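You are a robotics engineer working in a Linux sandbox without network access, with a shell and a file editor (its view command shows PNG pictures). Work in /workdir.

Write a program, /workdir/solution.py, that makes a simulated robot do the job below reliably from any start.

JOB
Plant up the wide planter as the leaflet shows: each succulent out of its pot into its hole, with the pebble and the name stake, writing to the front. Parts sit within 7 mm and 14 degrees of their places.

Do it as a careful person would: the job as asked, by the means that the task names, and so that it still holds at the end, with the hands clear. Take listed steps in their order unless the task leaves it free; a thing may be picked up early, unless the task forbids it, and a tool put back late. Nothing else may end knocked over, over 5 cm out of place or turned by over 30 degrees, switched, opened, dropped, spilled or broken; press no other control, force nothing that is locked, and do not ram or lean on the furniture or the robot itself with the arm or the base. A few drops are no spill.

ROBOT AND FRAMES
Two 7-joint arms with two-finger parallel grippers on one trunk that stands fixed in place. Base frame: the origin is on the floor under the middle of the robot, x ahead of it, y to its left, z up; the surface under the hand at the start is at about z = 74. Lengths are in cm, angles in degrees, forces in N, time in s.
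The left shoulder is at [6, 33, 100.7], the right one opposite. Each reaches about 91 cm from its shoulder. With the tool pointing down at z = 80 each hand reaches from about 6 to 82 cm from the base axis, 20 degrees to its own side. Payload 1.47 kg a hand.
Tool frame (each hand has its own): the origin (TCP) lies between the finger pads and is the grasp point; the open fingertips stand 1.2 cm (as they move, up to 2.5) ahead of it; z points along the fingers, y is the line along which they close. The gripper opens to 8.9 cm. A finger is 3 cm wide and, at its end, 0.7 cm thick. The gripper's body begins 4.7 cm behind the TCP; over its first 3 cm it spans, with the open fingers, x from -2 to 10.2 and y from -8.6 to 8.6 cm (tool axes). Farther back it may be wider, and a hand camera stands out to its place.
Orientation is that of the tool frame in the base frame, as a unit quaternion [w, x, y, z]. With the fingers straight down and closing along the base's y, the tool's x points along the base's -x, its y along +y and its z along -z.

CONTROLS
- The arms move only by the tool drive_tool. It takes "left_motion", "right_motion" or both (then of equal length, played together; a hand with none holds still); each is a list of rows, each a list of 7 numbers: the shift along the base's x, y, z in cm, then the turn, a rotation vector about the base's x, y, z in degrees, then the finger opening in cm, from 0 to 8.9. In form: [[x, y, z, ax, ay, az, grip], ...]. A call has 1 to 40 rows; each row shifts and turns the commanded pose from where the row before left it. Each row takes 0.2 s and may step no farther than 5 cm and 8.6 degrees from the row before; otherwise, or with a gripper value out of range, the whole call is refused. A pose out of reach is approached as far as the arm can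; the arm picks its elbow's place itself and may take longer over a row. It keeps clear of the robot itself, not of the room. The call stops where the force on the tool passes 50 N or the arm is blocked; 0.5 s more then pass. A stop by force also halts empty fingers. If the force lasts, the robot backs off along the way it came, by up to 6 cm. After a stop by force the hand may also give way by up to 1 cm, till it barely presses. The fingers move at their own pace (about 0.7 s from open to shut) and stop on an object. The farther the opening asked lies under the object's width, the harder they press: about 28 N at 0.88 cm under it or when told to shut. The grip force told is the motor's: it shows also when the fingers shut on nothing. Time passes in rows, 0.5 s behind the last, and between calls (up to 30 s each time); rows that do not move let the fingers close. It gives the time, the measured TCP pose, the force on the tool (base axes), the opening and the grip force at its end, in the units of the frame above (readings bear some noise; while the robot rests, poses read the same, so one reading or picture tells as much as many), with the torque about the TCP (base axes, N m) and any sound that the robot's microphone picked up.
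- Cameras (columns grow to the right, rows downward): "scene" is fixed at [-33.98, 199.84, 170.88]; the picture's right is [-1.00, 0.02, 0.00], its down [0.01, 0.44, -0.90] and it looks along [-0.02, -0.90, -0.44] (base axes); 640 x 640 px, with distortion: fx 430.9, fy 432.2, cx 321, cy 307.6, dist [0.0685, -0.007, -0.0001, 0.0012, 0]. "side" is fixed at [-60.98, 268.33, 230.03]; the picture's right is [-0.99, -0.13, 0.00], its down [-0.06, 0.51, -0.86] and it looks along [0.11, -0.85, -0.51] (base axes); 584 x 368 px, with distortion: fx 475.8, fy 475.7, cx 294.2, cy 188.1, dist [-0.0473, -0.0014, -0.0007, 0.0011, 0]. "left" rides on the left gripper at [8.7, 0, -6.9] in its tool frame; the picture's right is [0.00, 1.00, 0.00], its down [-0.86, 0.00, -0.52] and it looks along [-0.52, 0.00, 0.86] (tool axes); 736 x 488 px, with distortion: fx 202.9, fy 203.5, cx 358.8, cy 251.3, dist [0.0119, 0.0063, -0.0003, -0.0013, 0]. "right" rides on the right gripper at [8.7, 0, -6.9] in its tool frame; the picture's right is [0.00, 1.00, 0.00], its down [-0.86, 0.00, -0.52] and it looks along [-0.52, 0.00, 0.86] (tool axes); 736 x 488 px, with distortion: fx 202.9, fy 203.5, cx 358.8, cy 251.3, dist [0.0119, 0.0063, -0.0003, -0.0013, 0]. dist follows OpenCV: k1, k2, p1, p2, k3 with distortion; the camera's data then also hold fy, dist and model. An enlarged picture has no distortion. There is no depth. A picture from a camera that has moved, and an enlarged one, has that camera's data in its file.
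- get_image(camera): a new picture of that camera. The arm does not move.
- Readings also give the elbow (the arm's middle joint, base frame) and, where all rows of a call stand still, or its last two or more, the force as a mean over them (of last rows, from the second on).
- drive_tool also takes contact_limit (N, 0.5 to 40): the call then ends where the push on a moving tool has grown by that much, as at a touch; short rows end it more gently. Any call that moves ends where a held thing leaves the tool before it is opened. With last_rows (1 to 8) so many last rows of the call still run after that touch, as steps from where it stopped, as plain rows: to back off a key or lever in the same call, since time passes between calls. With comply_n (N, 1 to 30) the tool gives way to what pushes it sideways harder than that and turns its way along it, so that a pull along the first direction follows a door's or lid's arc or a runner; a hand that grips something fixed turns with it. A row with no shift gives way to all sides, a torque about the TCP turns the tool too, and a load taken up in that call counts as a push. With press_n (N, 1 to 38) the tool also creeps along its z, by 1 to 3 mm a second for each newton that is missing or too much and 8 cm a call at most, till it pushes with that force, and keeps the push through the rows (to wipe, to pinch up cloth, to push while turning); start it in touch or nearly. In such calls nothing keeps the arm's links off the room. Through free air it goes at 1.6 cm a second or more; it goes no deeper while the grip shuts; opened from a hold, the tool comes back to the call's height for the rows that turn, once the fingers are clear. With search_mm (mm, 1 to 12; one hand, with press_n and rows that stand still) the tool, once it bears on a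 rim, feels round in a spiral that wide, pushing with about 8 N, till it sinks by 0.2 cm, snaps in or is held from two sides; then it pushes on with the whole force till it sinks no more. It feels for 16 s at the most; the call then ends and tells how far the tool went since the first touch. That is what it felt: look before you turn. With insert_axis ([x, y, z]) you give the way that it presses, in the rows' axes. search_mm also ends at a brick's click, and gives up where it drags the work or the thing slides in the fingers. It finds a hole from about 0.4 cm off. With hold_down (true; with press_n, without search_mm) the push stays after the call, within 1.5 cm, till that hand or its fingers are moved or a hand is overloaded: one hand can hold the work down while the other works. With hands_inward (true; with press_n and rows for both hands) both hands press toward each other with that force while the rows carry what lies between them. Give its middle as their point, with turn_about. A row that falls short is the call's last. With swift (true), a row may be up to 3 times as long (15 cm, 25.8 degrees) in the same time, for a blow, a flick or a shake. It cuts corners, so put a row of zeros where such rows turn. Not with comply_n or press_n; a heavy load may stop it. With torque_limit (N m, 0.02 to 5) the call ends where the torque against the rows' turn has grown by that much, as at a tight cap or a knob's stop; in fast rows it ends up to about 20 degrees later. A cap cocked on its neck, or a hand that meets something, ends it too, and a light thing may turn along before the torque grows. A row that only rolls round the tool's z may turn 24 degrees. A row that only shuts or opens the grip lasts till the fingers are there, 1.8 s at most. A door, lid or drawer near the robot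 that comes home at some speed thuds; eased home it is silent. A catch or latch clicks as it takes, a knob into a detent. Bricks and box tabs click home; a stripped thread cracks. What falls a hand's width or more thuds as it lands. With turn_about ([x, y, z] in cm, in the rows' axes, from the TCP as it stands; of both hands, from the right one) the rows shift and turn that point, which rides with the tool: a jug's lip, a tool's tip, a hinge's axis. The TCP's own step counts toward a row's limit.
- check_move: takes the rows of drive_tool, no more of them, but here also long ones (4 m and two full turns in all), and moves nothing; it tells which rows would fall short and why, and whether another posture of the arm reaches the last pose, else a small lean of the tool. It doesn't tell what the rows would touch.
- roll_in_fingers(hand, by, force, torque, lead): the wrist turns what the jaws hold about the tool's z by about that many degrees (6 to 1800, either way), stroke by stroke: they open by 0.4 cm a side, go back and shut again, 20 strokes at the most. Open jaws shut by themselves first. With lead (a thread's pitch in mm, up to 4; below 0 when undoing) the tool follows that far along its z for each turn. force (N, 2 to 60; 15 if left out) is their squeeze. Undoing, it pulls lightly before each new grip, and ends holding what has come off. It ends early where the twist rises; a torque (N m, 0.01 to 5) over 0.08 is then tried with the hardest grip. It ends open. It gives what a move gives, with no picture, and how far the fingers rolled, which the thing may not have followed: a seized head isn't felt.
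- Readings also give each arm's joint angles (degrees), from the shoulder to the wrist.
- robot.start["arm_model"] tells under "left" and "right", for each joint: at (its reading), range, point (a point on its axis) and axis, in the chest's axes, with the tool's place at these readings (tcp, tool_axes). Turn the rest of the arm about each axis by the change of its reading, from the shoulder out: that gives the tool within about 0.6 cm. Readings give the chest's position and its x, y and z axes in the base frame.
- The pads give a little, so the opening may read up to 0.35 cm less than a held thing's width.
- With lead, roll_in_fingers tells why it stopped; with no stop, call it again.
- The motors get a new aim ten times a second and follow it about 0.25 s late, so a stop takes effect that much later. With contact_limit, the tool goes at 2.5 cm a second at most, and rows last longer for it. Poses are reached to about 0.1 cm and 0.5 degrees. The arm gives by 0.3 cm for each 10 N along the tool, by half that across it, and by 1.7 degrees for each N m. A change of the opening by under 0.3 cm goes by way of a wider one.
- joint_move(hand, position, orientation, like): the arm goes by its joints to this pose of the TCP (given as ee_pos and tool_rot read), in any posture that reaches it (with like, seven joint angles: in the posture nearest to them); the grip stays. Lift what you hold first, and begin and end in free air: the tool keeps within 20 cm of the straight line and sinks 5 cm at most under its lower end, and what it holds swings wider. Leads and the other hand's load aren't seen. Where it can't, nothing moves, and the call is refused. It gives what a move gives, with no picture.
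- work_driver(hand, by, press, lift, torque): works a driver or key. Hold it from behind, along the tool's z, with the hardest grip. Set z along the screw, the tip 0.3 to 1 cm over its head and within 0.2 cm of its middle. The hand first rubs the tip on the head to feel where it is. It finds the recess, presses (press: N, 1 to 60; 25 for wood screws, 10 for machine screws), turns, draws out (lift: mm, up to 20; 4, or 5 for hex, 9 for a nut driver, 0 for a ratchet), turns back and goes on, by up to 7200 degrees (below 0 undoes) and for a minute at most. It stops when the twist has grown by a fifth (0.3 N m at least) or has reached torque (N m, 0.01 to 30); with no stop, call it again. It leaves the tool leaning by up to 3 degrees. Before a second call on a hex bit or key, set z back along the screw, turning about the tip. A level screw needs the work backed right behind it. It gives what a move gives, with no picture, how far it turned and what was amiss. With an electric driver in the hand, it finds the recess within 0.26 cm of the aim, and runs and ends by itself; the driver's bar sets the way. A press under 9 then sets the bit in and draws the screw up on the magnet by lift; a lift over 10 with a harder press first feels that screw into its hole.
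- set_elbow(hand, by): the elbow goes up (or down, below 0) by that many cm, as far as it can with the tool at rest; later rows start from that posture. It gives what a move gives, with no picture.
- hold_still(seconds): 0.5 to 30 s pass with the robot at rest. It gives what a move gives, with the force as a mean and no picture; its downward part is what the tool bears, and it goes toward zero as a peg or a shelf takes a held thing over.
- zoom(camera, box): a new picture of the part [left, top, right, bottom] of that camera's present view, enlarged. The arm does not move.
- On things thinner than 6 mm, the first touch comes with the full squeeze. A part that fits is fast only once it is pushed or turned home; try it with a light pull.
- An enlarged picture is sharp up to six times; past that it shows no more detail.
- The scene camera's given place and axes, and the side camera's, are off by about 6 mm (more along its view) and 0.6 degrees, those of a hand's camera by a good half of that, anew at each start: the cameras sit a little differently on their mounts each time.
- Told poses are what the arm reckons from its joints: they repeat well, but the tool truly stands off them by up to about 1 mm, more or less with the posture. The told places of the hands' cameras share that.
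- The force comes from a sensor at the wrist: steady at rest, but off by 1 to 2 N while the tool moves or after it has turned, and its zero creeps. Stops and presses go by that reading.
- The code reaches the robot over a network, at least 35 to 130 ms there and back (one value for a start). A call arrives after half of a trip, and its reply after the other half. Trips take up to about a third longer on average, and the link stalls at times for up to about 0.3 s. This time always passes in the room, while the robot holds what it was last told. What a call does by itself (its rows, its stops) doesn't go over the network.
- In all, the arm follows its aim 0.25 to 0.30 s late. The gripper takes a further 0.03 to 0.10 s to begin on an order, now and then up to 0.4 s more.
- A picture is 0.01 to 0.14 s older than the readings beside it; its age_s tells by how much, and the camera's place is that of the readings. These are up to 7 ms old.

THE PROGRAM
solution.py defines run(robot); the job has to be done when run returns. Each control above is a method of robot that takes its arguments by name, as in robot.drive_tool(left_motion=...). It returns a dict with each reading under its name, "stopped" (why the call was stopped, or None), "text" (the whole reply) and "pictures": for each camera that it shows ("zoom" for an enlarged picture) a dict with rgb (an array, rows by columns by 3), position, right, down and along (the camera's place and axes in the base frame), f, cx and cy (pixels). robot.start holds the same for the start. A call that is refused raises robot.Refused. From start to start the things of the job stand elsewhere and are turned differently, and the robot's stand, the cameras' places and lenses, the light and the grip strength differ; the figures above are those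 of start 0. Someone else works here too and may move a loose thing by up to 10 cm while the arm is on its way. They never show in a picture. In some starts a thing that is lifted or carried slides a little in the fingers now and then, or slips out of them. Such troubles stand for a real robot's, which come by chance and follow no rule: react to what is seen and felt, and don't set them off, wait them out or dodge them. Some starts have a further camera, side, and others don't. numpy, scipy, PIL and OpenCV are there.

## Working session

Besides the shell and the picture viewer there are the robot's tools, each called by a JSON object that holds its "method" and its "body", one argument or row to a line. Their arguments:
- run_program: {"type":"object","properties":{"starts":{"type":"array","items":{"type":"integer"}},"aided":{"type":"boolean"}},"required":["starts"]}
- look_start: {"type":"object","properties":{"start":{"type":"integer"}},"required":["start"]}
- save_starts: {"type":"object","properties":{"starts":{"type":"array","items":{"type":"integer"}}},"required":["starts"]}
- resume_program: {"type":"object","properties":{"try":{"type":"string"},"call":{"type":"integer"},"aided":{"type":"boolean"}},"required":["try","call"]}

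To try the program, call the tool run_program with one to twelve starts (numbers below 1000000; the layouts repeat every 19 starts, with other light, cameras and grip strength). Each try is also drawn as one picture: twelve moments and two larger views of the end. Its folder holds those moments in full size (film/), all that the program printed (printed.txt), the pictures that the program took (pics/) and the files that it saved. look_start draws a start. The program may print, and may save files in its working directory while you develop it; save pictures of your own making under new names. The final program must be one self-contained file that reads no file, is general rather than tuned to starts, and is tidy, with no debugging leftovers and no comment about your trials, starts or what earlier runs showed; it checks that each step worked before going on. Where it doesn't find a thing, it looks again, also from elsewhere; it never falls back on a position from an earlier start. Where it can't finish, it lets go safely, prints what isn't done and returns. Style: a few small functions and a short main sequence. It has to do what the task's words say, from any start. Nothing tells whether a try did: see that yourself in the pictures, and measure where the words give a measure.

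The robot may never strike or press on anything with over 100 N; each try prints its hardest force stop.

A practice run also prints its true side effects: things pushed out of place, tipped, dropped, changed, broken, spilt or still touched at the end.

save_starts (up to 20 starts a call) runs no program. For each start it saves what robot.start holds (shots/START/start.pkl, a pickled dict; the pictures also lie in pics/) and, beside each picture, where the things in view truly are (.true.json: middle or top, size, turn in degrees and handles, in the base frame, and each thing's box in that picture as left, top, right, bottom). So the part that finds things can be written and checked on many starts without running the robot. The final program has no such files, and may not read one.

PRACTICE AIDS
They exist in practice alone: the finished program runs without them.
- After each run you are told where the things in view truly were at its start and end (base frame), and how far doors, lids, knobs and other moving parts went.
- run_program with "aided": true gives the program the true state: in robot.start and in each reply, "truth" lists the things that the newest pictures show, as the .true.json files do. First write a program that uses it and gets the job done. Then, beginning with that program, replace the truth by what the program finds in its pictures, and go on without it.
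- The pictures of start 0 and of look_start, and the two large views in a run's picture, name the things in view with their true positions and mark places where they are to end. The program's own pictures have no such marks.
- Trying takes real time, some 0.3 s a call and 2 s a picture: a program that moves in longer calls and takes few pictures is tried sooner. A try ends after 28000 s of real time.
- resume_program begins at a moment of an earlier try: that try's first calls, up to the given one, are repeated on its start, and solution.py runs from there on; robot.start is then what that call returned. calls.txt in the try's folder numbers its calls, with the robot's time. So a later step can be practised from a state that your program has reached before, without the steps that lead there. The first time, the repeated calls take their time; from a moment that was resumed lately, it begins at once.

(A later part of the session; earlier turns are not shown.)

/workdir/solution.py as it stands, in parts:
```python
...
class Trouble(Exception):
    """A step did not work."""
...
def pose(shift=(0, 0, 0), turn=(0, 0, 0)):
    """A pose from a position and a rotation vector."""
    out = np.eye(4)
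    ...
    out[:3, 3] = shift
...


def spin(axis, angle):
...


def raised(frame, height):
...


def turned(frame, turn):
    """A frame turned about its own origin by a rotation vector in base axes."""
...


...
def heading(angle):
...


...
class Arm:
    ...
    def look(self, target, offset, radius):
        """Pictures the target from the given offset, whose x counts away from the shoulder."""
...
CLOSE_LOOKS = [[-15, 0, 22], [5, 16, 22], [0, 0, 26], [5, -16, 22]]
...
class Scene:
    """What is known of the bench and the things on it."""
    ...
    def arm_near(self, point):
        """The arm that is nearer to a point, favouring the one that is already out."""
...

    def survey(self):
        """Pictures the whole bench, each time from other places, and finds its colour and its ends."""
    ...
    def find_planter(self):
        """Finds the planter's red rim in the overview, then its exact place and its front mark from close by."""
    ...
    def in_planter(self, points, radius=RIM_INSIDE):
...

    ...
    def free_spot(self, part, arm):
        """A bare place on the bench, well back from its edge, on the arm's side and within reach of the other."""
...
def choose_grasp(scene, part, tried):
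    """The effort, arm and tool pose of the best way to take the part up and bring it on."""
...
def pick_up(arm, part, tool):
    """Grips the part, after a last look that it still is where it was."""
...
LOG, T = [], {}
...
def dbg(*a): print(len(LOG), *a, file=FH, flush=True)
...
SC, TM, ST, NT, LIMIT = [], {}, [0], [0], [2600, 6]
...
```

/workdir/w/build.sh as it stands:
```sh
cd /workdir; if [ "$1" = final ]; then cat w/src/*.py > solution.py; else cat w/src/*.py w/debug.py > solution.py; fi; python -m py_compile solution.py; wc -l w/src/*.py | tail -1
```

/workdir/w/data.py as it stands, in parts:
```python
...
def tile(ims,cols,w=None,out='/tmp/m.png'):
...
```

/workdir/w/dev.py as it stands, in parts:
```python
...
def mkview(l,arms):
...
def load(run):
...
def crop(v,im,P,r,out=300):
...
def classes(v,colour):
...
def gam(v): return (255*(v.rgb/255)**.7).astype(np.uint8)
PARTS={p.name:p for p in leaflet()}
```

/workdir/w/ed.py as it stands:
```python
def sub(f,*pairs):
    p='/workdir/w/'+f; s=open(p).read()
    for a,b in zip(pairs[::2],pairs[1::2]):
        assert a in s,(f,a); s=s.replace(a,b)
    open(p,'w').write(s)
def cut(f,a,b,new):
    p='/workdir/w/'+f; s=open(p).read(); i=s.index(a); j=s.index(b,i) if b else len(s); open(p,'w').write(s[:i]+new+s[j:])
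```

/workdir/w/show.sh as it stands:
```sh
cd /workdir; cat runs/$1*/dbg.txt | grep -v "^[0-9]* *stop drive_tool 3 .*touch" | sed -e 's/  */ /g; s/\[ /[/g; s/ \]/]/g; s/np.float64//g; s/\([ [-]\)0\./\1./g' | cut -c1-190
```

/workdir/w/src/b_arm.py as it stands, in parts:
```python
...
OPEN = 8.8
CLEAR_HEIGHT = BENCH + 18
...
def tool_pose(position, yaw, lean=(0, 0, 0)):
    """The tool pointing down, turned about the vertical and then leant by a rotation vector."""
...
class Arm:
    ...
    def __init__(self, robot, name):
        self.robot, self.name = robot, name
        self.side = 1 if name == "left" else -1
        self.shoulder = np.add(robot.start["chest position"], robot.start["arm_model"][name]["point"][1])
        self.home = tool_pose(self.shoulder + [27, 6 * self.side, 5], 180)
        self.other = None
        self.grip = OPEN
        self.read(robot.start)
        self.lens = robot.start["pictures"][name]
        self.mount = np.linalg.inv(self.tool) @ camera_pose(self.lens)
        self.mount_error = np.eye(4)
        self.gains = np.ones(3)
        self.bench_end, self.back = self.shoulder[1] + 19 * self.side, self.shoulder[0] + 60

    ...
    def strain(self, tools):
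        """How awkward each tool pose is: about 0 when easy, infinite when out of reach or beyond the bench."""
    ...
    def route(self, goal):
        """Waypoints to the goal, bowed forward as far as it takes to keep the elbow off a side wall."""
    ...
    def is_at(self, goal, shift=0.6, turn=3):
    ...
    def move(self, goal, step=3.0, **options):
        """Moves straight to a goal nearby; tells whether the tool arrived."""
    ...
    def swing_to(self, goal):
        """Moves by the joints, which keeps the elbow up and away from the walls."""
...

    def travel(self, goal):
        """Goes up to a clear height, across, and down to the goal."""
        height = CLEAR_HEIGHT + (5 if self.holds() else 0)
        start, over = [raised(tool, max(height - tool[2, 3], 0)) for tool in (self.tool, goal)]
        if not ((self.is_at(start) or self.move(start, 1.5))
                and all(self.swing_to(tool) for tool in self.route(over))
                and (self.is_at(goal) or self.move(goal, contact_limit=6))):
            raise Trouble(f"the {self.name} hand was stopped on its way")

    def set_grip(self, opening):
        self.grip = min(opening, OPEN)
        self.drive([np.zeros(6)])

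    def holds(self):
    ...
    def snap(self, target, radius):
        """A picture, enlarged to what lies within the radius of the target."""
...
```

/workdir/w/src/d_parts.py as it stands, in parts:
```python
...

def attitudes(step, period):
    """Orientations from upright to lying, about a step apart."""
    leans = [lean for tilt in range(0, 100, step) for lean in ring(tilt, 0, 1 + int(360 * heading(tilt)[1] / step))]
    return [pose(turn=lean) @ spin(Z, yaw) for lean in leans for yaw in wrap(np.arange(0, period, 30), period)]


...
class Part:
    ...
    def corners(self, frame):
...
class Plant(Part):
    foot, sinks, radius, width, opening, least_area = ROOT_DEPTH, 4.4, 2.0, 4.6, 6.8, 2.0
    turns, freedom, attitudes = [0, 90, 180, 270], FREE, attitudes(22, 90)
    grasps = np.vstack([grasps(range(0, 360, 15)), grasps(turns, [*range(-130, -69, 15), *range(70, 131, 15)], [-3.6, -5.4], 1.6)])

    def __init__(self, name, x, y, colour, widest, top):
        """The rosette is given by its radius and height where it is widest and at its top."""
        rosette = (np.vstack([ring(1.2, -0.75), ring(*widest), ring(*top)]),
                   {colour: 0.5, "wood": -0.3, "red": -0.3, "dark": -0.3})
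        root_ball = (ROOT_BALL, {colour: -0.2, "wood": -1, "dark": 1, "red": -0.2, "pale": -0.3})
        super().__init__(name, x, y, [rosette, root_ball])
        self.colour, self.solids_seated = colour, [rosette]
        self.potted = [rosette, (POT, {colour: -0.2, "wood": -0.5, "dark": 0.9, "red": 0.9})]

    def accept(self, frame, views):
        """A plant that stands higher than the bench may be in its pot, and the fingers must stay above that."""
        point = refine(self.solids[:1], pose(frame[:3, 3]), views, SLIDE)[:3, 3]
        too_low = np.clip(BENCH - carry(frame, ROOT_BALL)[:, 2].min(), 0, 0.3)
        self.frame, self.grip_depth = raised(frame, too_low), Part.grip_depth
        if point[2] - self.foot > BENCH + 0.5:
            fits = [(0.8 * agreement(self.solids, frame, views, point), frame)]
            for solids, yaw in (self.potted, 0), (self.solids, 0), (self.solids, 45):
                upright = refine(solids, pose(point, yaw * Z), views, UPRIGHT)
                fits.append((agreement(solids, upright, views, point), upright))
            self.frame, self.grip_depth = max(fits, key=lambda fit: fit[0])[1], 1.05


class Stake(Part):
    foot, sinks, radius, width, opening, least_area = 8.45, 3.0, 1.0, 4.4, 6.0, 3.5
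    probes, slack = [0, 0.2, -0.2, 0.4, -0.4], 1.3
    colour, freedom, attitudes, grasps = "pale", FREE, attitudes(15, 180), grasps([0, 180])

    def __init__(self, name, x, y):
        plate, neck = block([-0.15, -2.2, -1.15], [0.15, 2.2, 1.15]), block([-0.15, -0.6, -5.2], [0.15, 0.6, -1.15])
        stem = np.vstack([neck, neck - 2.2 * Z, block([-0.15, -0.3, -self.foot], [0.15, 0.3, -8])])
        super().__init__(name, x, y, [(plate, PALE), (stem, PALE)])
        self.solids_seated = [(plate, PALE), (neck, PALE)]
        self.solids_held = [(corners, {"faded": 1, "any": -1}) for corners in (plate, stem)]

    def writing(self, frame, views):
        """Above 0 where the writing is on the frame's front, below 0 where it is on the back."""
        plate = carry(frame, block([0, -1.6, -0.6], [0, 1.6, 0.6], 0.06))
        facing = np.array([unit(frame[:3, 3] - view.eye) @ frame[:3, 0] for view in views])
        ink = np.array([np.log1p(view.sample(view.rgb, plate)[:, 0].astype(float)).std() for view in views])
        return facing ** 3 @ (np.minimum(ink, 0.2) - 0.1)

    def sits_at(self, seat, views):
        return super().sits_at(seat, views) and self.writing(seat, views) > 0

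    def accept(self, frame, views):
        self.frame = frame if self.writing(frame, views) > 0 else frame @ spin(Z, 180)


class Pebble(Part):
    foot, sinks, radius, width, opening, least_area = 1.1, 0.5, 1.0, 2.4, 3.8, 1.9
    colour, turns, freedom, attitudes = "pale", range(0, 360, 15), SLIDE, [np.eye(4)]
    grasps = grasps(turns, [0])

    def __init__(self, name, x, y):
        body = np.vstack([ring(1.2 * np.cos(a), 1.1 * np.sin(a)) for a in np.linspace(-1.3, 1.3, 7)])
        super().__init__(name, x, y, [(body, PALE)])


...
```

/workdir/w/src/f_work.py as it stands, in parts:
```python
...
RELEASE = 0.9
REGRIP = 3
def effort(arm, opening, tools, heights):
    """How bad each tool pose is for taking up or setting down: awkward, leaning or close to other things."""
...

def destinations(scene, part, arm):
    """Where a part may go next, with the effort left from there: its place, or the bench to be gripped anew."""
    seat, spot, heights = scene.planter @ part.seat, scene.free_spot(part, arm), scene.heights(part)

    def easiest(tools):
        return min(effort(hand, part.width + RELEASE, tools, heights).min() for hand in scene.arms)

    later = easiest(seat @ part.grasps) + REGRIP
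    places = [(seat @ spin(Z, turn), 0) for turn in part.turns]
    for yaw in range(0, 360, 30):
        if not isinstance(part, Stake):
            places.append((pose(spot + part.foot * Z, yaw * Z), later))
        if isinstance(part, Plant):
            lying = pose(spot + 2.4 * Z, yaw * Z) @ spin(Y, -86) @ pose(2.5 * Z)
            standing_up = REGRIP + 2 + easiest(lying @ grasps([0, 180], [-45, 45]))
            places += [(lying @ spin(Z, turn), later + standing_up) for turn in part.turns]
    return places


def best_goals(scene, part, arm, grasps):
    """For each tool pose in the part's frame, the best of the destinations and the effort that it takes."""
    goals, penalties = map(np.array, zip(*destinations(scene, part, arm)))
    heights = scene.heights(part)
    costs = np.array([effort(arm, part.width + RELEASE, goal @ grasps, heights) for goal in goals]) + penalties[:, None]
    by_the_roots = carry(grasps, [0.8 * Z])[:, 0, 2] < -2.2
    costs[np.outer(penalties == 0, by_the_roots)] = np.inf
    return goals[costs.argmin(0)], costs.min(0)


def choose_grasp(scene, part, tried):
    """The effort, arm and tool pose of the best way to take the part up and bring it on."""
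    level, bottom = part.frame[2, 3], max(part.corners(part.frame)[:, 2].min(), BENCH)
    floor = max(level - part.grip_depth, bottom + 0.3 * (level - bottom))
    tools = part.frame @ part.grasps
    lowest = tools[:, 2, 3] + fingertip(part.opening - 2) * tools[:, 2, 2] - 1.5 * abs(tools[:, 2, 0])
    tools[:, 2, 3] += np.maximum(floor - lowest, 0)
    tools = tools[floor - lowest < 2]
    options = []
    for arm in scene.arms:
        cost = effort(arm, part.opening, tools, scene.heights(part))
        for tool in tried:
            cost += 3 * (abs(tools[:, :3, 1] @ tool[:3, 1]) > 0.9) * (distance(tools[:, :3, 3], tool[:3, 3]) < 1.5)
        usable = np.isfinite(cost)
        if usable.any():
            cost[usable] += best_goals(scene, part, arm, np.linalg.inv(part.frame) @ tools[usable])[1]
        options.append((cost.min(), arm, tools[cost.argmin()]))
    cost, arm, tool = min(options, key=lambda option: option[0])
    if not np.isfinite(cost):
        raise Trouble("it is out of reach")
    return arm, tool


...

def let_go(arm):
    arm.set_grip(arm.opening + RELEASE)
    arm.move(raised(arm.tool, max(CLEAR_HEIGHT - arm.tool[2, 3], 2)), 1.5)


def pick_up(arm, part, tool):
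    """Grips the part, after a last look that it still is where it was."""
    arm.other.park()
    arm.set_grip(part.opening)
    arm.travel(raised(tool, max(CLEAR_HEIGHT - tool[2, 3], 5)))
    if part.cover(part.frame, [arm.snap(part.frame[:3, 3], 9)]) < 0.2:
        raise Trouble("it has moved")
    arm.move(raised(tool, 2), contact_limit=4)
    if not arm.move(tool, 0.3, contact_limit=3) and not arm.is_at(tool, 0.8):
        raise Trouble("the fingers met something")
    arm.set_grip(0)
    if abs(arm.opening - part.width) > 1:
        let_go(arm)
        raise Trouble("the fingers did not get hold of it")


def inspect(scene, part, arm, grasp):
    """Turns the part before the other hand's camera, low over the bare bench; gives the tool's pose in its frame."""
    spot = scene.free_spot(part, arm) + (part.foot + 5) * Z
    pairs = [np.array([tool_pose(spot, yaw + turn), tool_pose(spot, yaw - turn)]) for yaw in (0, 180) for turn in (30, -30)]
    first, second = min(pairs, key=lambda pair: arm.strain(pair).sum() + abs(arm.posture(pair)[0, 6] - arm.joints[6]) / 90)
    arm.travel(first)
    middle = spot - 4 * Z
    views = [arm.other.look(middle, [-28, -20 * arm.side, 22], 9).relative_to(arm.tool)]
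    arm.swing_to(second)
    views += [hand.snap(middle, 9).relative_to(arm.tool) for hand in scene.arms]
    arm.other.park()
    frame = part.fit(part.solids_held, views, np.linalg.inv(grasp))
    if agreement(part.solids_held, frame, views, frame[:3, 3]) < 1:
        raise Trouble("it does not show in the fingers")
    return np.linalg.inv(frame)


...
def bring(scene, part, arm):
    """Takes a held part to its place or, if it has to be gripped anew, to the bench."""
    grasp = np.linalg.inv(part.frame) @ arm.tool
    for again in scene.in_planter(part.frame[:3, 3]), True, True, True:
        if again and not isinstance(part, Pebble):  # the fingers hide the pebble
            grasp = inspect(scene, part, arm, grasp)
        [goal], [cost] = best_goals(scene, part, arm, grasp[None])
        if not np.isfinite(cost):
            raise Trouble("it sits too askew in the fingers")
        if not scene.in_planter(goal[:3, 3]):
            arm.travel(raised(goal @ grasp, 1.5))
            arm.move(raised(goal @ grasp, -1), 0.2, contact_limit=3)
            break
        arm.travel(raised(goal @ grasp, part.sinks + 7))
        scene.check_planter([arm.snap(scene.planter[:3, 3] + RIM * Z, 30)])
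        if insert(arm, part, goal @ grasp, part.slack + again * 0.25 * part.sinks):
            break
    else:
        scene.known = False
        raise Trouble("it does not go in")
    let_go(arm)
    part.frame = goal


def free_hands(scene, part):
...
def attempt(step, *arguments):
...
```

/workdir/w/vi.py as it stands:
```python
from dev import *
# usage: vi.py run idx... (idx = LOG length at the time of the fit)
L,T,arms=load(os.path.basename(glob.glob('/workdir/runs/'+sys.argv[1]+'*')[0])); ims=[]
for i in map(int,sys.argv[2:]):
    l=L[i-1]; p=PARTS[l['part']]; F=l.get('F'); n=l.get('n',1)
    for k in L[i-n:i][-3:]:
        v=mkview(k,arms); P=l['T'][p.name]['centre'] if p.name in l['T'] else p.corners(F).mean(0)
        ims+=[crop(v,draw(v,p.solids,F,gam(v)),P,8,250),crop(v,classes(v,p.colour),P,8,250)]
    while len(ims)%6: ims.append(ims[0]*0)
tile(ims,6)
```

```bash
cd /workdir/w; python - <<'E'
from ed import *
cut('src/f_work.py','def destinations','def best_goals','''def destinations(scene, part, arm):
    """Where a part may go next, with the effort left from there: its place, or the bench to be gripped anew."""
    seat, spot, heights = scene.planter @ part.seat, scene.free_spot(part, arm), scene.heights(part)

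    def easiest(tools):
        return min(effort(hand, part.width + RELEASE, tools, heights).min() for hand in scene.arms)

    later = easiest(seat @ part.grasps) + REGRIP
    places = [(seat @ spin(Z, turn), 0) for turn in part.turns]
    for yaw in range(0, 360, 30):
        ground = pose(spot, yaw * Z)
        righting = REGRIP + 2 + easiest(ground @ lying(2.4) @ grasps([0, 180], [-45, 45]))
        places += [(ground @ rest, later + (0 if rest[2, 2] == 1 else righting)) for rest in part.rests]
    return places


''')
sub('src/d_parts.py','''def attitudes(''','''def lying(height, lean=90):
    """The pose of a part that leans back, with its middle at a height."""
    return pose(height * Z, lean * Y) @ pose(3 * Z)


def attitudes(''',
'''    grasps = np.vstack([grasps(range''','''    rests = [pose(foot * Z)] + [lying(2.3, 86) @ spin(Z, turn) for turn in turns]
    grasps = np.vstack([grasps(range''',
'''attitudes(15, 180), grasps([0, 180])
''','''attitudes(15, 180), grasps([0, 180])
    rests = [lying(0.4), lying(5, 25)]  # either way it ends with its writing up
''',
'''    grasps = grasps(turns, [0])''','''    rests, grasps = [pose(foot * Z)], grasps(turns, [0])''')
sub('src/f_work.py','tools = tools[floor - lowest < 2]','tools = tools[floor - lowest < 2.2]','cost += 3 * (abs','cost += 5 * (abs')
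cut('src/f_work.py','    arm.move(raised(tool, 2), contact_limit=4)','def inspect','''    arm.move(raised(tool, 2), contact_limit=4)
    if np.ptp(part.corners(part.frame)[:, 2]) < 1.8:  # for a flat thing the fingertips feel for the ground
        tool = raised(tool, -0.7)
    if not arm.move(tool, 0.3, contact_limit=3):
        if not arm.is_at(tool, 0.9):
            raise Trouble("the fingers met something")
        arm.move(raised(arm.tool, 0.25))
    arm.set_grip(0)
    if not 0.55 * part.width < arm.opening < part.width + 1:
        let_go(arm)
        raise Trouble("the fingers did not get hold of it")
    arm.load = part.foot


''')
sub('src/f_work.py','''    grasp = np.linalg.inv(part.frame) @ arm.tool
    for again in scene.in_planter(part.frame[:3, 3]), True, True, True:
''','''    grasp, width = np.linalg.inv(part.frame) @ arm.tool, arm.opening
    arm.rise()
    for again in scene.in_planter(part.frame[:3, 3]) or abs(arm.opening - width) > 0.15, True, True, True:
''','''    arm.move(raised(arm.tool, max(CLEAR_HEIGHT - arm.tool[2, 3], 2)), 1.5)
''','''    arm.rise()
''')
cut('src/b_arm.py','    def travel(self','    def set_grip','''    def aloft(self, tool):
        """The pose above another at which the hand and its load pass over all that is on the bench."""
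        height = CLEAR_HEIGHT + self.holds() * max(self.load - 2.5, 0)
        return raised(tool, max(height - tool[2, 3], 0))

    def rise(self):
        if not self.is_at(self.aloft(self.tool)) and not self.move(self.aloft(self.tool), 1.5):
            raise Trouble(f"the {self.name} hand was stopped on its way up")

    def travel(self, goal):
        """Goes up to a clear height, across, and down to the goal."""
        self.rise()
        if not (all(self.swing_to(tool) for tool in self.route(self.aloft(goal)))
                and (self.is_at(goal) or self.move(goal, contact_limit=6))):
            raise Trouble(f"the {self.name} hand was stopped on its way")

''')
sub('src/b_arm.py','        self.grip = OPEN\n        self.read','        self.grip, self.load = OPEN, 0\n        self.read')
sub('src/f_work.py','    arm.travel(raised(tool, max(CLEAR_HEIGHT - tool[2, 3], 5)))','    arm.travel(arm.aloft(raised(tool, 5)))',
'''    let_go(arm)
    part.frame = goal
''','''    part.frame = goal
    let_go(arm)
''')
E
cat > drop.py <<'E'

_bring = bring
def bring(scene, part, arm):
    if DROP.get(part.name[:4]):
        d = DROP[part.name[:4]].pop(0); goal = arm.aloft(arm.tool); goal[:2, 3] = scene.planter[:2, 3] + d[:2]
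        if len(d) > 2: goal = turned(goal, d[2])
        if np.isfinite(arm.strain(goal[None])[0]):
            arm.travel(goal); arm.set_grip(7); arm.set_grip(0); arm.snap(goal[:3, 3] - 12 * Z, 20)
            dbg('DROPPED', T[part.name]); NT[0] -= 1; raise Trouble('dropped')
    _bring(scene, part, arm)
def restore(robot, run, done):
    scene = Scene(robot); L0, T0 = pickle.load(open(f'/workdir/runs/{run}/log.pkl', 'rb'))
    scene.planter, scene.known = T0['_planter'], True
    for a, (m, g) in zip(scene.arms, T0['_cal']):
        a.mount_error, a.gains, a.back = m, g, scene.planter[0, 3] + 20
        if robot.start[a.name + '_finger_force'] > 10: a.grip, a.load = 0, 6.8
    for i in done: scene.parts[i].done = True
    return scene
E
cat > exp2.py <<'E'

DROP = {'gold': [(-3, 4)], 'name': [(-18, -24)], 'rive': [(-16, -14)], 'copp': [(-2, 3)]}
LIMIT[:] = 1500, 9
def _run(robot):
    scene = restore(robot, '019_start5', range(3)); l, r = scene.arms
    r.travel(tool_pose([55, 7, 96], 180)); r.set_grip(8)
    scene.survey()
    for part in scene.parts[3:8]:
        attempt(install, scene, part)
E
cd ..; sh w/build.sh; cat w/drop.py w/exp2.py >> solution.py
```

```text
 1052 total
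```

{"method": "resume_program", "body": {
  "try": "019_start5",
  "call": 166,
  "aided": true
}}

```text
start 5: the program crashed; ended at 803 s after 296 calls; force stops 0; side effects: none; picture: runs/022_start5/film.png
truly, at the start (base frame, cm): white ghost plant middle [63.8, 41.4, 79.4], turned -88.0 degrees; coppertone sedum middle [45.2, 35.2, 78.2], turned -56.0 degrees; purple aeonium middle [71.3, 40.3, 78.2], turned 112.0 degrees; dwarf aloe middle [49.9, 22.5, 76.2], turned -107.0 degrees; pink echeveria middle [44.5, -36.7, 76.2], turned 30.0 degrees; blue chalk senecio middle [61.3, -37.0, 78.5], turned -104.0 degrees; golden sedum middle [55.6, -7.5, 78.6], turned 98.0 degrees; name stake middle [55.2, -29.5, 79.7], turned -90.0 degrees; river pebble middle [55.9, -24.4, 76.0], turned 167.0 degrees; dwarf aloe nursery pot middle [55.3, 31.9, 77.8], turned -88.0 degrees; golden sedum nursery pot middle [55.0, -14.5, 77.8], turned -90.0 degrees; wide planter middle [59.5, 8.5, 77.9], turned -90.0 degrees; purple aeonium nursery pot middle [54.9, 40.9, 77.8], turned -88.0 degrees; three-pot board middle [59.5, -21.5, 75.7], turned -90.0 degrees; pink echeveria nursery pot middle [64.0, -14.5, 77.8], turned -90.0 degrees; blue chalk senecio nursery pot middle [64.0, -23.5, 77.8], turned -90.0 degrees
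truly, at the end (base frame, cm): white ghost plant middle [59.2, 1.1, 80.4], turned 2.0 degrees; coppertone sedum middle [45.2, 35.2, 78.2], turned -56.0 degrees; purple aeonium middle [65.9, 4.8, 80.4], turned 88.0 degrees; dwarf aloe middle [61.4, 8.6, 82.7], turned 179.0 degrees; pink echeveria middle [44.5, -36.7, 76.2], turned 30.0 degrees; blue chalk senecio middle [66.0, 12.1, 80.7], turned -1.0 degrees; golden sedum middle [55.6, -7.5, 78.6], turned 98.0 degrees; name stake middle [55.2, -29.5, 79.7], turned -90.0 degrees; wide planter middle [59.5, 8.5, 77.9], turned -90.0 degrees; planting leaflet middle [84.4, 11.3, 87.3], turned -91.0 degrees; golden sedum nursery pot middle [55.0, -14.5, 77.8], turned -90.0 degrees; pink echeveria nursery pot middle [64.0, -14.5, 77.8], turned -90.0 degrees; dwarf aloe nursery pot middle [55.3, 31.9, 77.8], turned -88.0 degrees; coppertone sedum nursery pot middle [64.2, 32.2, 77.8], turned -88.0 degrees; four-pot board middle [59.6, 36.5, 75.1], turned -88.0 degrees; three-pot board middle [59.5, -21.5, 75.7], turned -90.0 degrees
aloe: it has moved
dwarf aloe: it has moved
dwarf aloe: it has moved
dwarf aloe: it has moved
dwarf aloe: it has moved
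dwarf aloe: it has moved
dwarf aloe: it has moved
Traceback (most recent call last):
  File "solution.py", line 1127, in run
    try: _run(P())
         ~~~~^^^^^
  File "solution.py", line 1159, in _run
    attempt(install, scene, part)
    ~~~~~~~^^^^^^^^^^^^^^^^^^^^^^
  File "solution.py", line 1034, in attempt
    step(*arguments)
    ~~~~^^^^^^^^^^^^
  File "solution.py", line 1018, in install
    scene.find(part)
    ~~~~~~~~~~^^^^^^
  File "solution.py", line 810, in find
    if any(self.find_near(part, place) for place in self.patches(part, self.overview, True)[:3 + attempt]):
       ~~~^^^^^^^^^^^^^^^^^^^^^^^^^^^^^^^^^^^^^^^^^^^^^^^^^^^^^^^^^^^^^^^^^^^^^^^^^^^^^^^^^^^^^^^^^^^^^^^^
  File "solution.py", line 810, in <genexpr>
    if any(self.find_near(part, place) for place in self.patches(part, self.overview, True)[:3 + attempt]):
           ~~~~~~~~~~~~~~^^^^^^^^^^^^^
  File "solution.py", line 1068, in g
    try: r = f(*a, **k)
             ~^^^^^^^^^
  File "solution.py", line 787, in find_near
    views.append(arm.look(point, offset, 13))
                 ~~~~~~~~^^^^^^^^^^^^^^^^^^^
  File "solution.py", line 342, in look
    self.travel(self.viewpoint(target, target + carry(spin(Z, bearing(target - self.shoulder)), offset)))
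    ~~~~~~~~~~~^^^^^^^^^^^^^^^^^^^^^^^^^^^^^^^^^^^^^^^^^^^^^^^^^^^^^^^^^^^^^^^^^^^^^^^^^^^^^^^^^^^^^^^^^^
  File "solution.py", line 298, in travel
    if not (all(self.swing_to(tool) for tool in self.route(self.aloft(goal)))
            ~~~^^^^^^^^^^^^^^^^^^^^^^^^^^^^^^^^^^^^^^^^^^^^^^^^^^^^^^^^^^^^^^
  File "solution.py", line 298, in <genexpr>
    if not (all(self.swing_to(tool) for tool in self.route(self.aloft(goal)))
                ~~~~~~~~~~~~~^^^^^^
  File "solution.py", line 280, in swing_to
    reply = self.robot.joint_move(hand=self.name, position=goal[:3, 3].tolist(), orientation=[w, *xyz],
  File "solution.py", line 1111, in f
    if time.time() - t0 > LIMIT[0] or NT[0] > LIMIT[1]: raise SystemError('abort')
                                                        ^^^^^^^^^^^^^^^^^^^^^^^^^^
SystemError: abort
```

```bash
cd /workdir; sh w/show.sh 022 | head -24; cd w; python vi.py 022 10 11
```

```text
6 survey ends [(78.0), (-52.5)] [array([.99, 1. , .96]), array([1.01, 1. , .95])]
8 seated dwarf False [10.37 -1.71 -9.05] [.] [78.1, 87.4]
9 seated dwarf False [4.28 -.1 .75] [.82] [78.1, 87.4]
10 seated dwarf False [4.27 -.06 .78] [.77] [78.1, 87.4]
 like 9.9 like 9.910 DWARF [59.4 6.7 91.4] err [-1.96 -1.89 6.52] tilt 0/57 yaw 40 1.05
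10 grasp left [59.4 6.7 92.7 . . -. 129.1] [.09]
 cover .00 11 PRINT dwarf aloe: it has moved
13 seated dwarf False [4.33 -.25 .52] [.85] [78.1, 87.4]
14 seated dwarf False [4.37 -.18 .57] [.87] [78.1, 87.4]
15 seated dwarf False [4.26 -.1 1.02] [.86] [78.1, 87.4]
 like .0 like .015 DWARF not at [59.44 6.71 91.42] 1.05
21 survey ends [(78.0), (-52.5)] [array([.99, 1. , .96]), array([1. , 1. , .95])]
23 seated dwarf False [12.03 -3.06 -11.25] [.] [78.1, 87.4]
24 seated dwarf False [4.25 -.08 .78] [.82] [78.1, 87.4]
25 seated dwarf False [4.25 -.06 .83] [.77] [78.1, 87.4]
 like 9.3 like 9.325 DWARF [58.7 9.9 92.6] err [-2.72 1.34 7.74] tilt 0/57 yaw -37 1.05
25 grasp left [58.7 9.9 93.9 . -. . 51.8] [.04]
 cover -.02 26 PRINT dwarf aloe: it has moved
28 seated dwarf False [4.29 -.29 .54] [.83] [78.1, 87.4]
29 seated dwarf False [4.34 -.27 .61] [.85] [78.1, 87.4]
30 seated dwarf False [4.22 -.11 1.02] [.85] [78.1, 87.4]
 like .0 like .030 DWARF not at [58.68 9.94 92.64] 1.05
36 survey ends [(78.0), (-52.5)] [array([.99, 1. , .96]), array([1.01, 1. , .94])]
38 seated dwarf False [4.21 -.03 .83] [.82] [78.1, 87.4]
```

View /tmp/m.png

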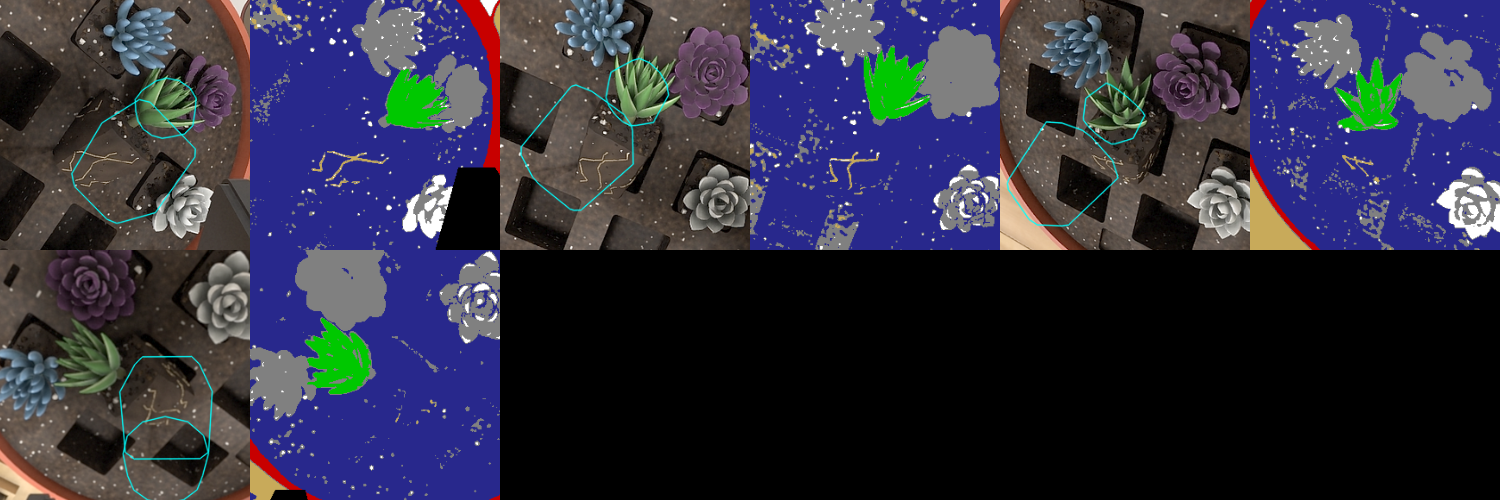

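```bash
cd /workdir; cat > w/exp3.py <<'E'

LIMIT[:] = 900, 9
def _run(robot):
    scene = Scene(robot)
    for arm in scene.arms:
        arm.swing_to(tool_pose(arm.tool[:3, 3], 180))
    scene.survey(); scene.find_planter()
    rng = np.random.default_rng(int(abs(robot.start['left_ee_pos'][1]) * 100)); c = scene.planter[:3, 3]
    for part in [scene.parts[i] for i in (5, 6, 0, 1, 2, 3, 4, 7, 8)]:
        t = T[part.name]
        if t['tilt'] > 5: continue
        try:
            part.frame = pose(np.add(t['centre'], [0, 0, part.foot - t['size'][2] / 2]), (t['yaw'] + 90) * Z); part.grip_depth = 1.05 if part.frame[2, 3] > 81.3 else 1.8
            arm, tool = choose_grasp(scene, part, []); pick_up(arm, part, tool)
            for _ in range(50):
                g = tool_pose([c[0] + rng.uniform(-7, 6), c[1] + rng.uniform(-7, 7), 92 if isinstance(part, Pebble) else 96], rng.uniform(90, 270), rng.uniform(0, 40) * heading(rng.uniform(0, 360)))
                if arm.strain(g[None])[0] < 1: break
            arm.travel(g); arm.set_grip(8); arm.snap(g[:3, 3] - 12 * Z, 40); t = T[part.name]
            P = np.array(t['centre']); arm = scene.arm_near(P)
            for o in CLOSE_LOOKS: arm.look(P, o, 13); LOG[-1].update(tag='drop', part=part.name)
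            dbg('DROPPED', T[part.name])
        except Trouble as e: dbg(part.name, e)
E
sh w/build.sh; cat w/exp3.py >> solution.py
```

```text
 1052 total
```

{"method": "run_program", "body": {
  "starts": [4,10],
  "aided": true
}}

```text
start 4: the program ran to its end; ended at 365 s after 233 calls; force stops 0; side effects: none; picture: runs/023_start4/film.png
truly, at the start (base frame, cm): white ghost plant middle [69.0, 30.7, 79.4], turned -90.0 degrees; coppertone sedum middle [57.5, 39.5, 78.2], turned -40.0 degrees; purple aeonium middle [51.2, 25.5, 78.2], turned -8.0 degrees; dwarf aloe middle [75.6, 21.3, 78.6], turned 80.0 degrees; pink echeveria middle [69.2, -24.3, 79.4], turned -90.0 degrees; blue chalk senecio middle [52.9, -28.6, 78.5], turned 20.0 degrees; golden sedum middle [78.2, -30.6, 78.2], turned 89.0 degrees; name stake middle [60.2, -39.5, 79.7], turned -90.0 degrees; river pebble middle [60.0, -33.0, 76.0], turned -90.0 degrees; golden sedum nursery pot middle [60.0, -24.5, 77.8], turned -90.0 degrees; pink echeveria nursery pot middle [69.0, -24.5, 77.8], turned -90.0 degrees; blue chalk senecio nursery pot middle [69.0, -33.5, 77.8], turned -90.0 degrees; three-pot board middle [64.5, -31.5, 75.7], turned -90.0 degrees; wide planter middle [64.5, -1.5, 77.9], turned -90.0 degrees; greenhouse roof board middle [60.0, -30.5, 56.3], turned -90.0 degrees
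truly, at the end (base frame, cm): white ghost plant middle [63.0, 5.5, 82.7], turned 179.0 degrees; coppertone sedum middle [75.1, 22.5, 76.8], turned -3.0 degrees; purple aeonium middle [58.7, 2.2, 82.2], turned -168.0 degrees; dwarf aloe middle [62.7, -9.1, 82.6], turned 90.0 degrees; pink echeveria middle [38.9, 15.6, 76.4], turned 31.0 degrees; blue chalk senecio middle [71.7, 1.9, 82.7], turned -44.0 degrees; golden sedum middle [63.8, -4.2, 82.8], turned -74.0 degrees; dwarf aloe nursery pot middle [60.0, 21.5, 77.8], turned -90.0 degrees; wide planter middle [64.5, -1.5, 77.9], turned -90.0 degrees; purple aeonium nursery pot middle [60.0, 30.5, 77.8], turned -90.0 degrees; four-pot board middle [64.5, 26.0, 75.1], turned -90.0 degrees; coppertone sedum nursery pot middle [69.0, 21.5, 77.8], turned -90.0 degrees; golden sedum nursery pot middle [60.0, -24.5, 77.8], turned -90.0 degrees; white ghost plant nursery pot middle [69.0, 30.5, 77.8], turned -90.0 degrees; three-pot board middle [64.5, -31.5, 75.7], turned -90.0 degrees

start 10: the program ran to its end; ended at 343 s after 219 calls; force stops 0; side effects: none; picture: runs/023_start10/film.png
truly, at the start (base frame, cm): white ghost plant middle [64.9, 25.0, 79.4], turned -92.0 degrees; coppertone sedum middle [64.9, 15.9, 79.4], turned -92.0 degrees; purple aeonium middle [48.4, 17.4, 78.2], turned -16.0 degrees; dwarf aloe middle [58.7, 34.4, 78.6], turned -141.0 degrees; pink echeveria middle [45.9, -35.2, 78.2], turned -86.0 degrees; blue chalk senecio middle [72.5, -42.5, 78.5], turned 167.0 degrees; golden sedum middle [54.6, -52.7, 78.2], turned -24.0 degrees; name stake middle [55.2, -44.5, 79.7], turned -90.0 degrees; river pebble middle [55.0, -38.0, 76.0], turned -90.0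 degrees; dwarf aloe nursery pot middle [55.7, 16.1, 77.8], turned -92.0 degrees; wide planter middle [59.5, -6.5, 77.9], turned -90.0 degrees; coppertone sedum nursery pot middle [64.7, 15.8, 77.8], turned -92.0 degrees; purple aeonium nursery pot middle [55.9, 25.1, 77.8], turned -92.0 degrees; golden sedum nursery pot middle [55.0, -29.5, 77.8], turned -90.0 degrees; four-pot board middle [60.3, 20.5, 75.1], turned -92.0 degrees; white ghost plant nursery pot middle [64.9, 24.8, 77.8], turned -92.0 degrees
truly, at the end (base frame, cm): white ghost plant middle [59.1, -16.1, 82.5], turned -16.0 degrees; coppertone sedum middle [56.4, -5.4, 83.3], turned -2.0 degrees; purple aeonium middle [59.4, 1.8, 82.9], turned 64.0 degrees; dwarf aloe middle [51.3, -3.9, 83.2], turned -17.0 degrees; pink echeveria middle [59.0, -12.1, 85.5], turned -36.0 degrees; blue chalk senecio middle [63.7, -4.4, 82.8], turned -113.0 degrees; golden sedum middle [54.7, -52.5, 78.2], turned -30.0 degrees; name stake middle [59.4, -8.5, 80.6], turned -25.0 degrees; river pebble middle [51.7, -2.8, 77.2], turned -92.0 degrees; pink echeveria nursery pot middle [64.0, -29.5, 77.8], turned -90.0 degrees; golden sedum nursery pot middle [55.0, -29.5, 77.8], turned -90.0 degrees; wide planter middle [59.5, -6.5, 77.9], turned -90.0 degrees; blue chalk senecio nursery pot middle [64.0, -38.5, 77.8], turned -90.0 degrees; three-pot board middle [59.5, -36.5, 75.7], turned -90.0 degrees; planting leaflet middle [84.6, -4.8, 87.3], turned -91.0 degrees; purple aeonium nursery pot middle [55.9, 25.1, 77.8], turned -92.0 degrees
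```

```bash
cd /workdir; sh w/show.sh 023 | grep -v -E "grasp|gripped" | sed "s/'size.*'yaw'/yaw/"; cd w; cat > t.py <<'E'
from dev import *
ims=[]
for r in ('023_start4','023_start10'):
    L,T,arms=load(r)
    for n in PARTS:
        ls=[l for l in L if l['tag']=='drop' and l['part']==n]
        for l in ls[::2]:
            v=mkview(l,arms); P=ls[-1]['T'][n]['centre']; ims+=[crop(v,gam(v),P,8,200),crop(v,classes(v,PARTS[n].colour),P,8,200)]
tile(ims,8)
E
python t.py
```

```text
6 survey ends [(56.5), (-67.0)] [array([.94, 1. , 1.05]), array([1. , 1. , .99])]
14 rim .94
14 planter [59.54 -6.45] .46 [59.5, -6.5, 77.9]
20 DROPPED {'name': 'name stake', 'centre': [58.5, -7.6, 79.6], yaw: -5.0, 'tilt': 46, 'foot_top_z': [76.0, 83.2]}
26 DROPPED {'name': 'river pebble', 'centre': [51.7, -2.8, 77.2], yaw: -92.0, 'tilt': 119, 'foot_top_z': [75.5, 79.0]}
32 DROPPED {'name': 'purple aeonium', 'centre': [60.0, .5, 82.9], yaw: 74.0, 'tilt': 86, 'foot_top_z': [80.1, 85.8]}
38 DROPPED {'name': 'blue chalk senecio', 'centre': [63.5, -4.7, 82.8], yaw: -121.0, 'tilt': 86, 'foot_top_z': [80.2, 85.3]}
44 DROPPED {'name': 'white ghost plant', 'centre': [59.1, -16.0, 82.5], yaw: -18.0, 'tilt': 140, 'foot_top_z': [77.8, 87.1]}
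50 DROPPED {'name': 'dwarf aloe', 'centre': [50.2, -3.8, 83.2], yaw: -28.0, 'tilt': 101, 'foot_top_z': [79.3, 87.1]}
51 stop drive_tool None [54.65, -52.74, 90.14] ): the held thing left the tool 
51 golden sedum the right hand was stopped on its way up
57 DROPPED {'name': 'coppertone sedum', 'centre': [56.4, -5.4, 83.3], yaw: -1.0, 'tilt': 70, 'foot_top_z': [79.0, 87.6]}
63 DROPPED {'name': 'pink echeveria', 'centre': [59.0, -12.1, 85.5], yaw: -36.0, 'tilt': 51, 'foot_top_z': [80.7, 90.3]}
63 real 395 cpu 26 {'joint_move': (94, array([176., 215.])), 'zoom': (63, array([85., .])), 'drive_tool': (43, array([66., 72.])), 'drive_toolc': (19, array([45., 56.]))}
63 elbow {'joint_move': ((-51.4), 50, array([-20., 13., -3., 109., 1., 58., 76.])), 'q3': 42.3, 'drive_tool': ((-52.8), 51, array([-19., 22., -3., 115., 2., 43., 76.]))}
6 survey ends [(60.0), (-61.0)] [array([.99, 1. , 1.01]), array([.96, 1. , 1.06])]
14 rim .94
14 planter [64.38 -1.48] .09 [64.5, -1.5, 77.9]
20 DROPPED {'name': 'name stake', 'centre': [64.5, 7.0, 79.7], yaw: .0, 'tilt': 134, 'foot_top_z': [76.2, 83.1]}
26 DROPPED {'name': 'river pebble', 'centre': [57.8, 1.1, 77.2], yaw: 98.0, 'tilt': 119, 'foot_top_z': [75.4, 79.0]}
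32 DROPPED {'name': 'purple aeonium', 'centre': [58.8, 2.1, 82.2], yaw: -180.0, 'tilt': 98, 'foot_top_z': [78.9, 85.5]}
38 DROPPED {'name': 'blue chalk senecio', 'centre': [69.5, 2.4, 82.8], yaw: -23.0, 'tilt': 89, 'foot_top_z': [80.3, 85.2]}
44 DROPPED {'name': 'white ghost plant', 'centre': [63.0, 5.5, 82.7], yaw: 179.0, 'tilt': 70, 'foot_top_z': [79.1, 86.3]}
50 DROPPED {'name': 'dwarf aloe', 'centre': [62.7, -8.7, 82.7], yaw: 87.0, 'tilt': 58, 'foot_top_z': [78.4, 87.1]}
56 DROPPED {'name': 'golden sedum', 'centre': [63.8, -4.3, 82.8], yaw: -73.0, 'tilt': 86, 'foot_top_z': [80.2, 85.4]}
62 DROPPED {'name': 'coppertone sedum', 'centre': [75.1, 22.5, 76.8], yaw: -3.0, 'tilt': 85, 'foot_top_z': [73.4, 80.2]}
68 DROPPED {'name': 'pink echeveria', 'centre': [38.9, 15.6, 76.4], yaw: 31.0, 'tilt': 85, 'foot_top_z': [73.3, 79.4]}
68 real 414 cpu 25 {'joint_move': (102, array([184., 229.])), 'zoom': (68, array([96., .])), 'drive_tool': (44, array([68., 77.])), 'drive_toolc': (19, array([44., 59.]))}
68 elbow {'joint_move': ((-61.1), 0, array([115., -38., -89., 102., -38., 82., -147.])), 'q3': 88.6, 'drive_tool': ((-50.0), 15, array([-15., 12., 10., 137., 18., 1., -23.]))}
```

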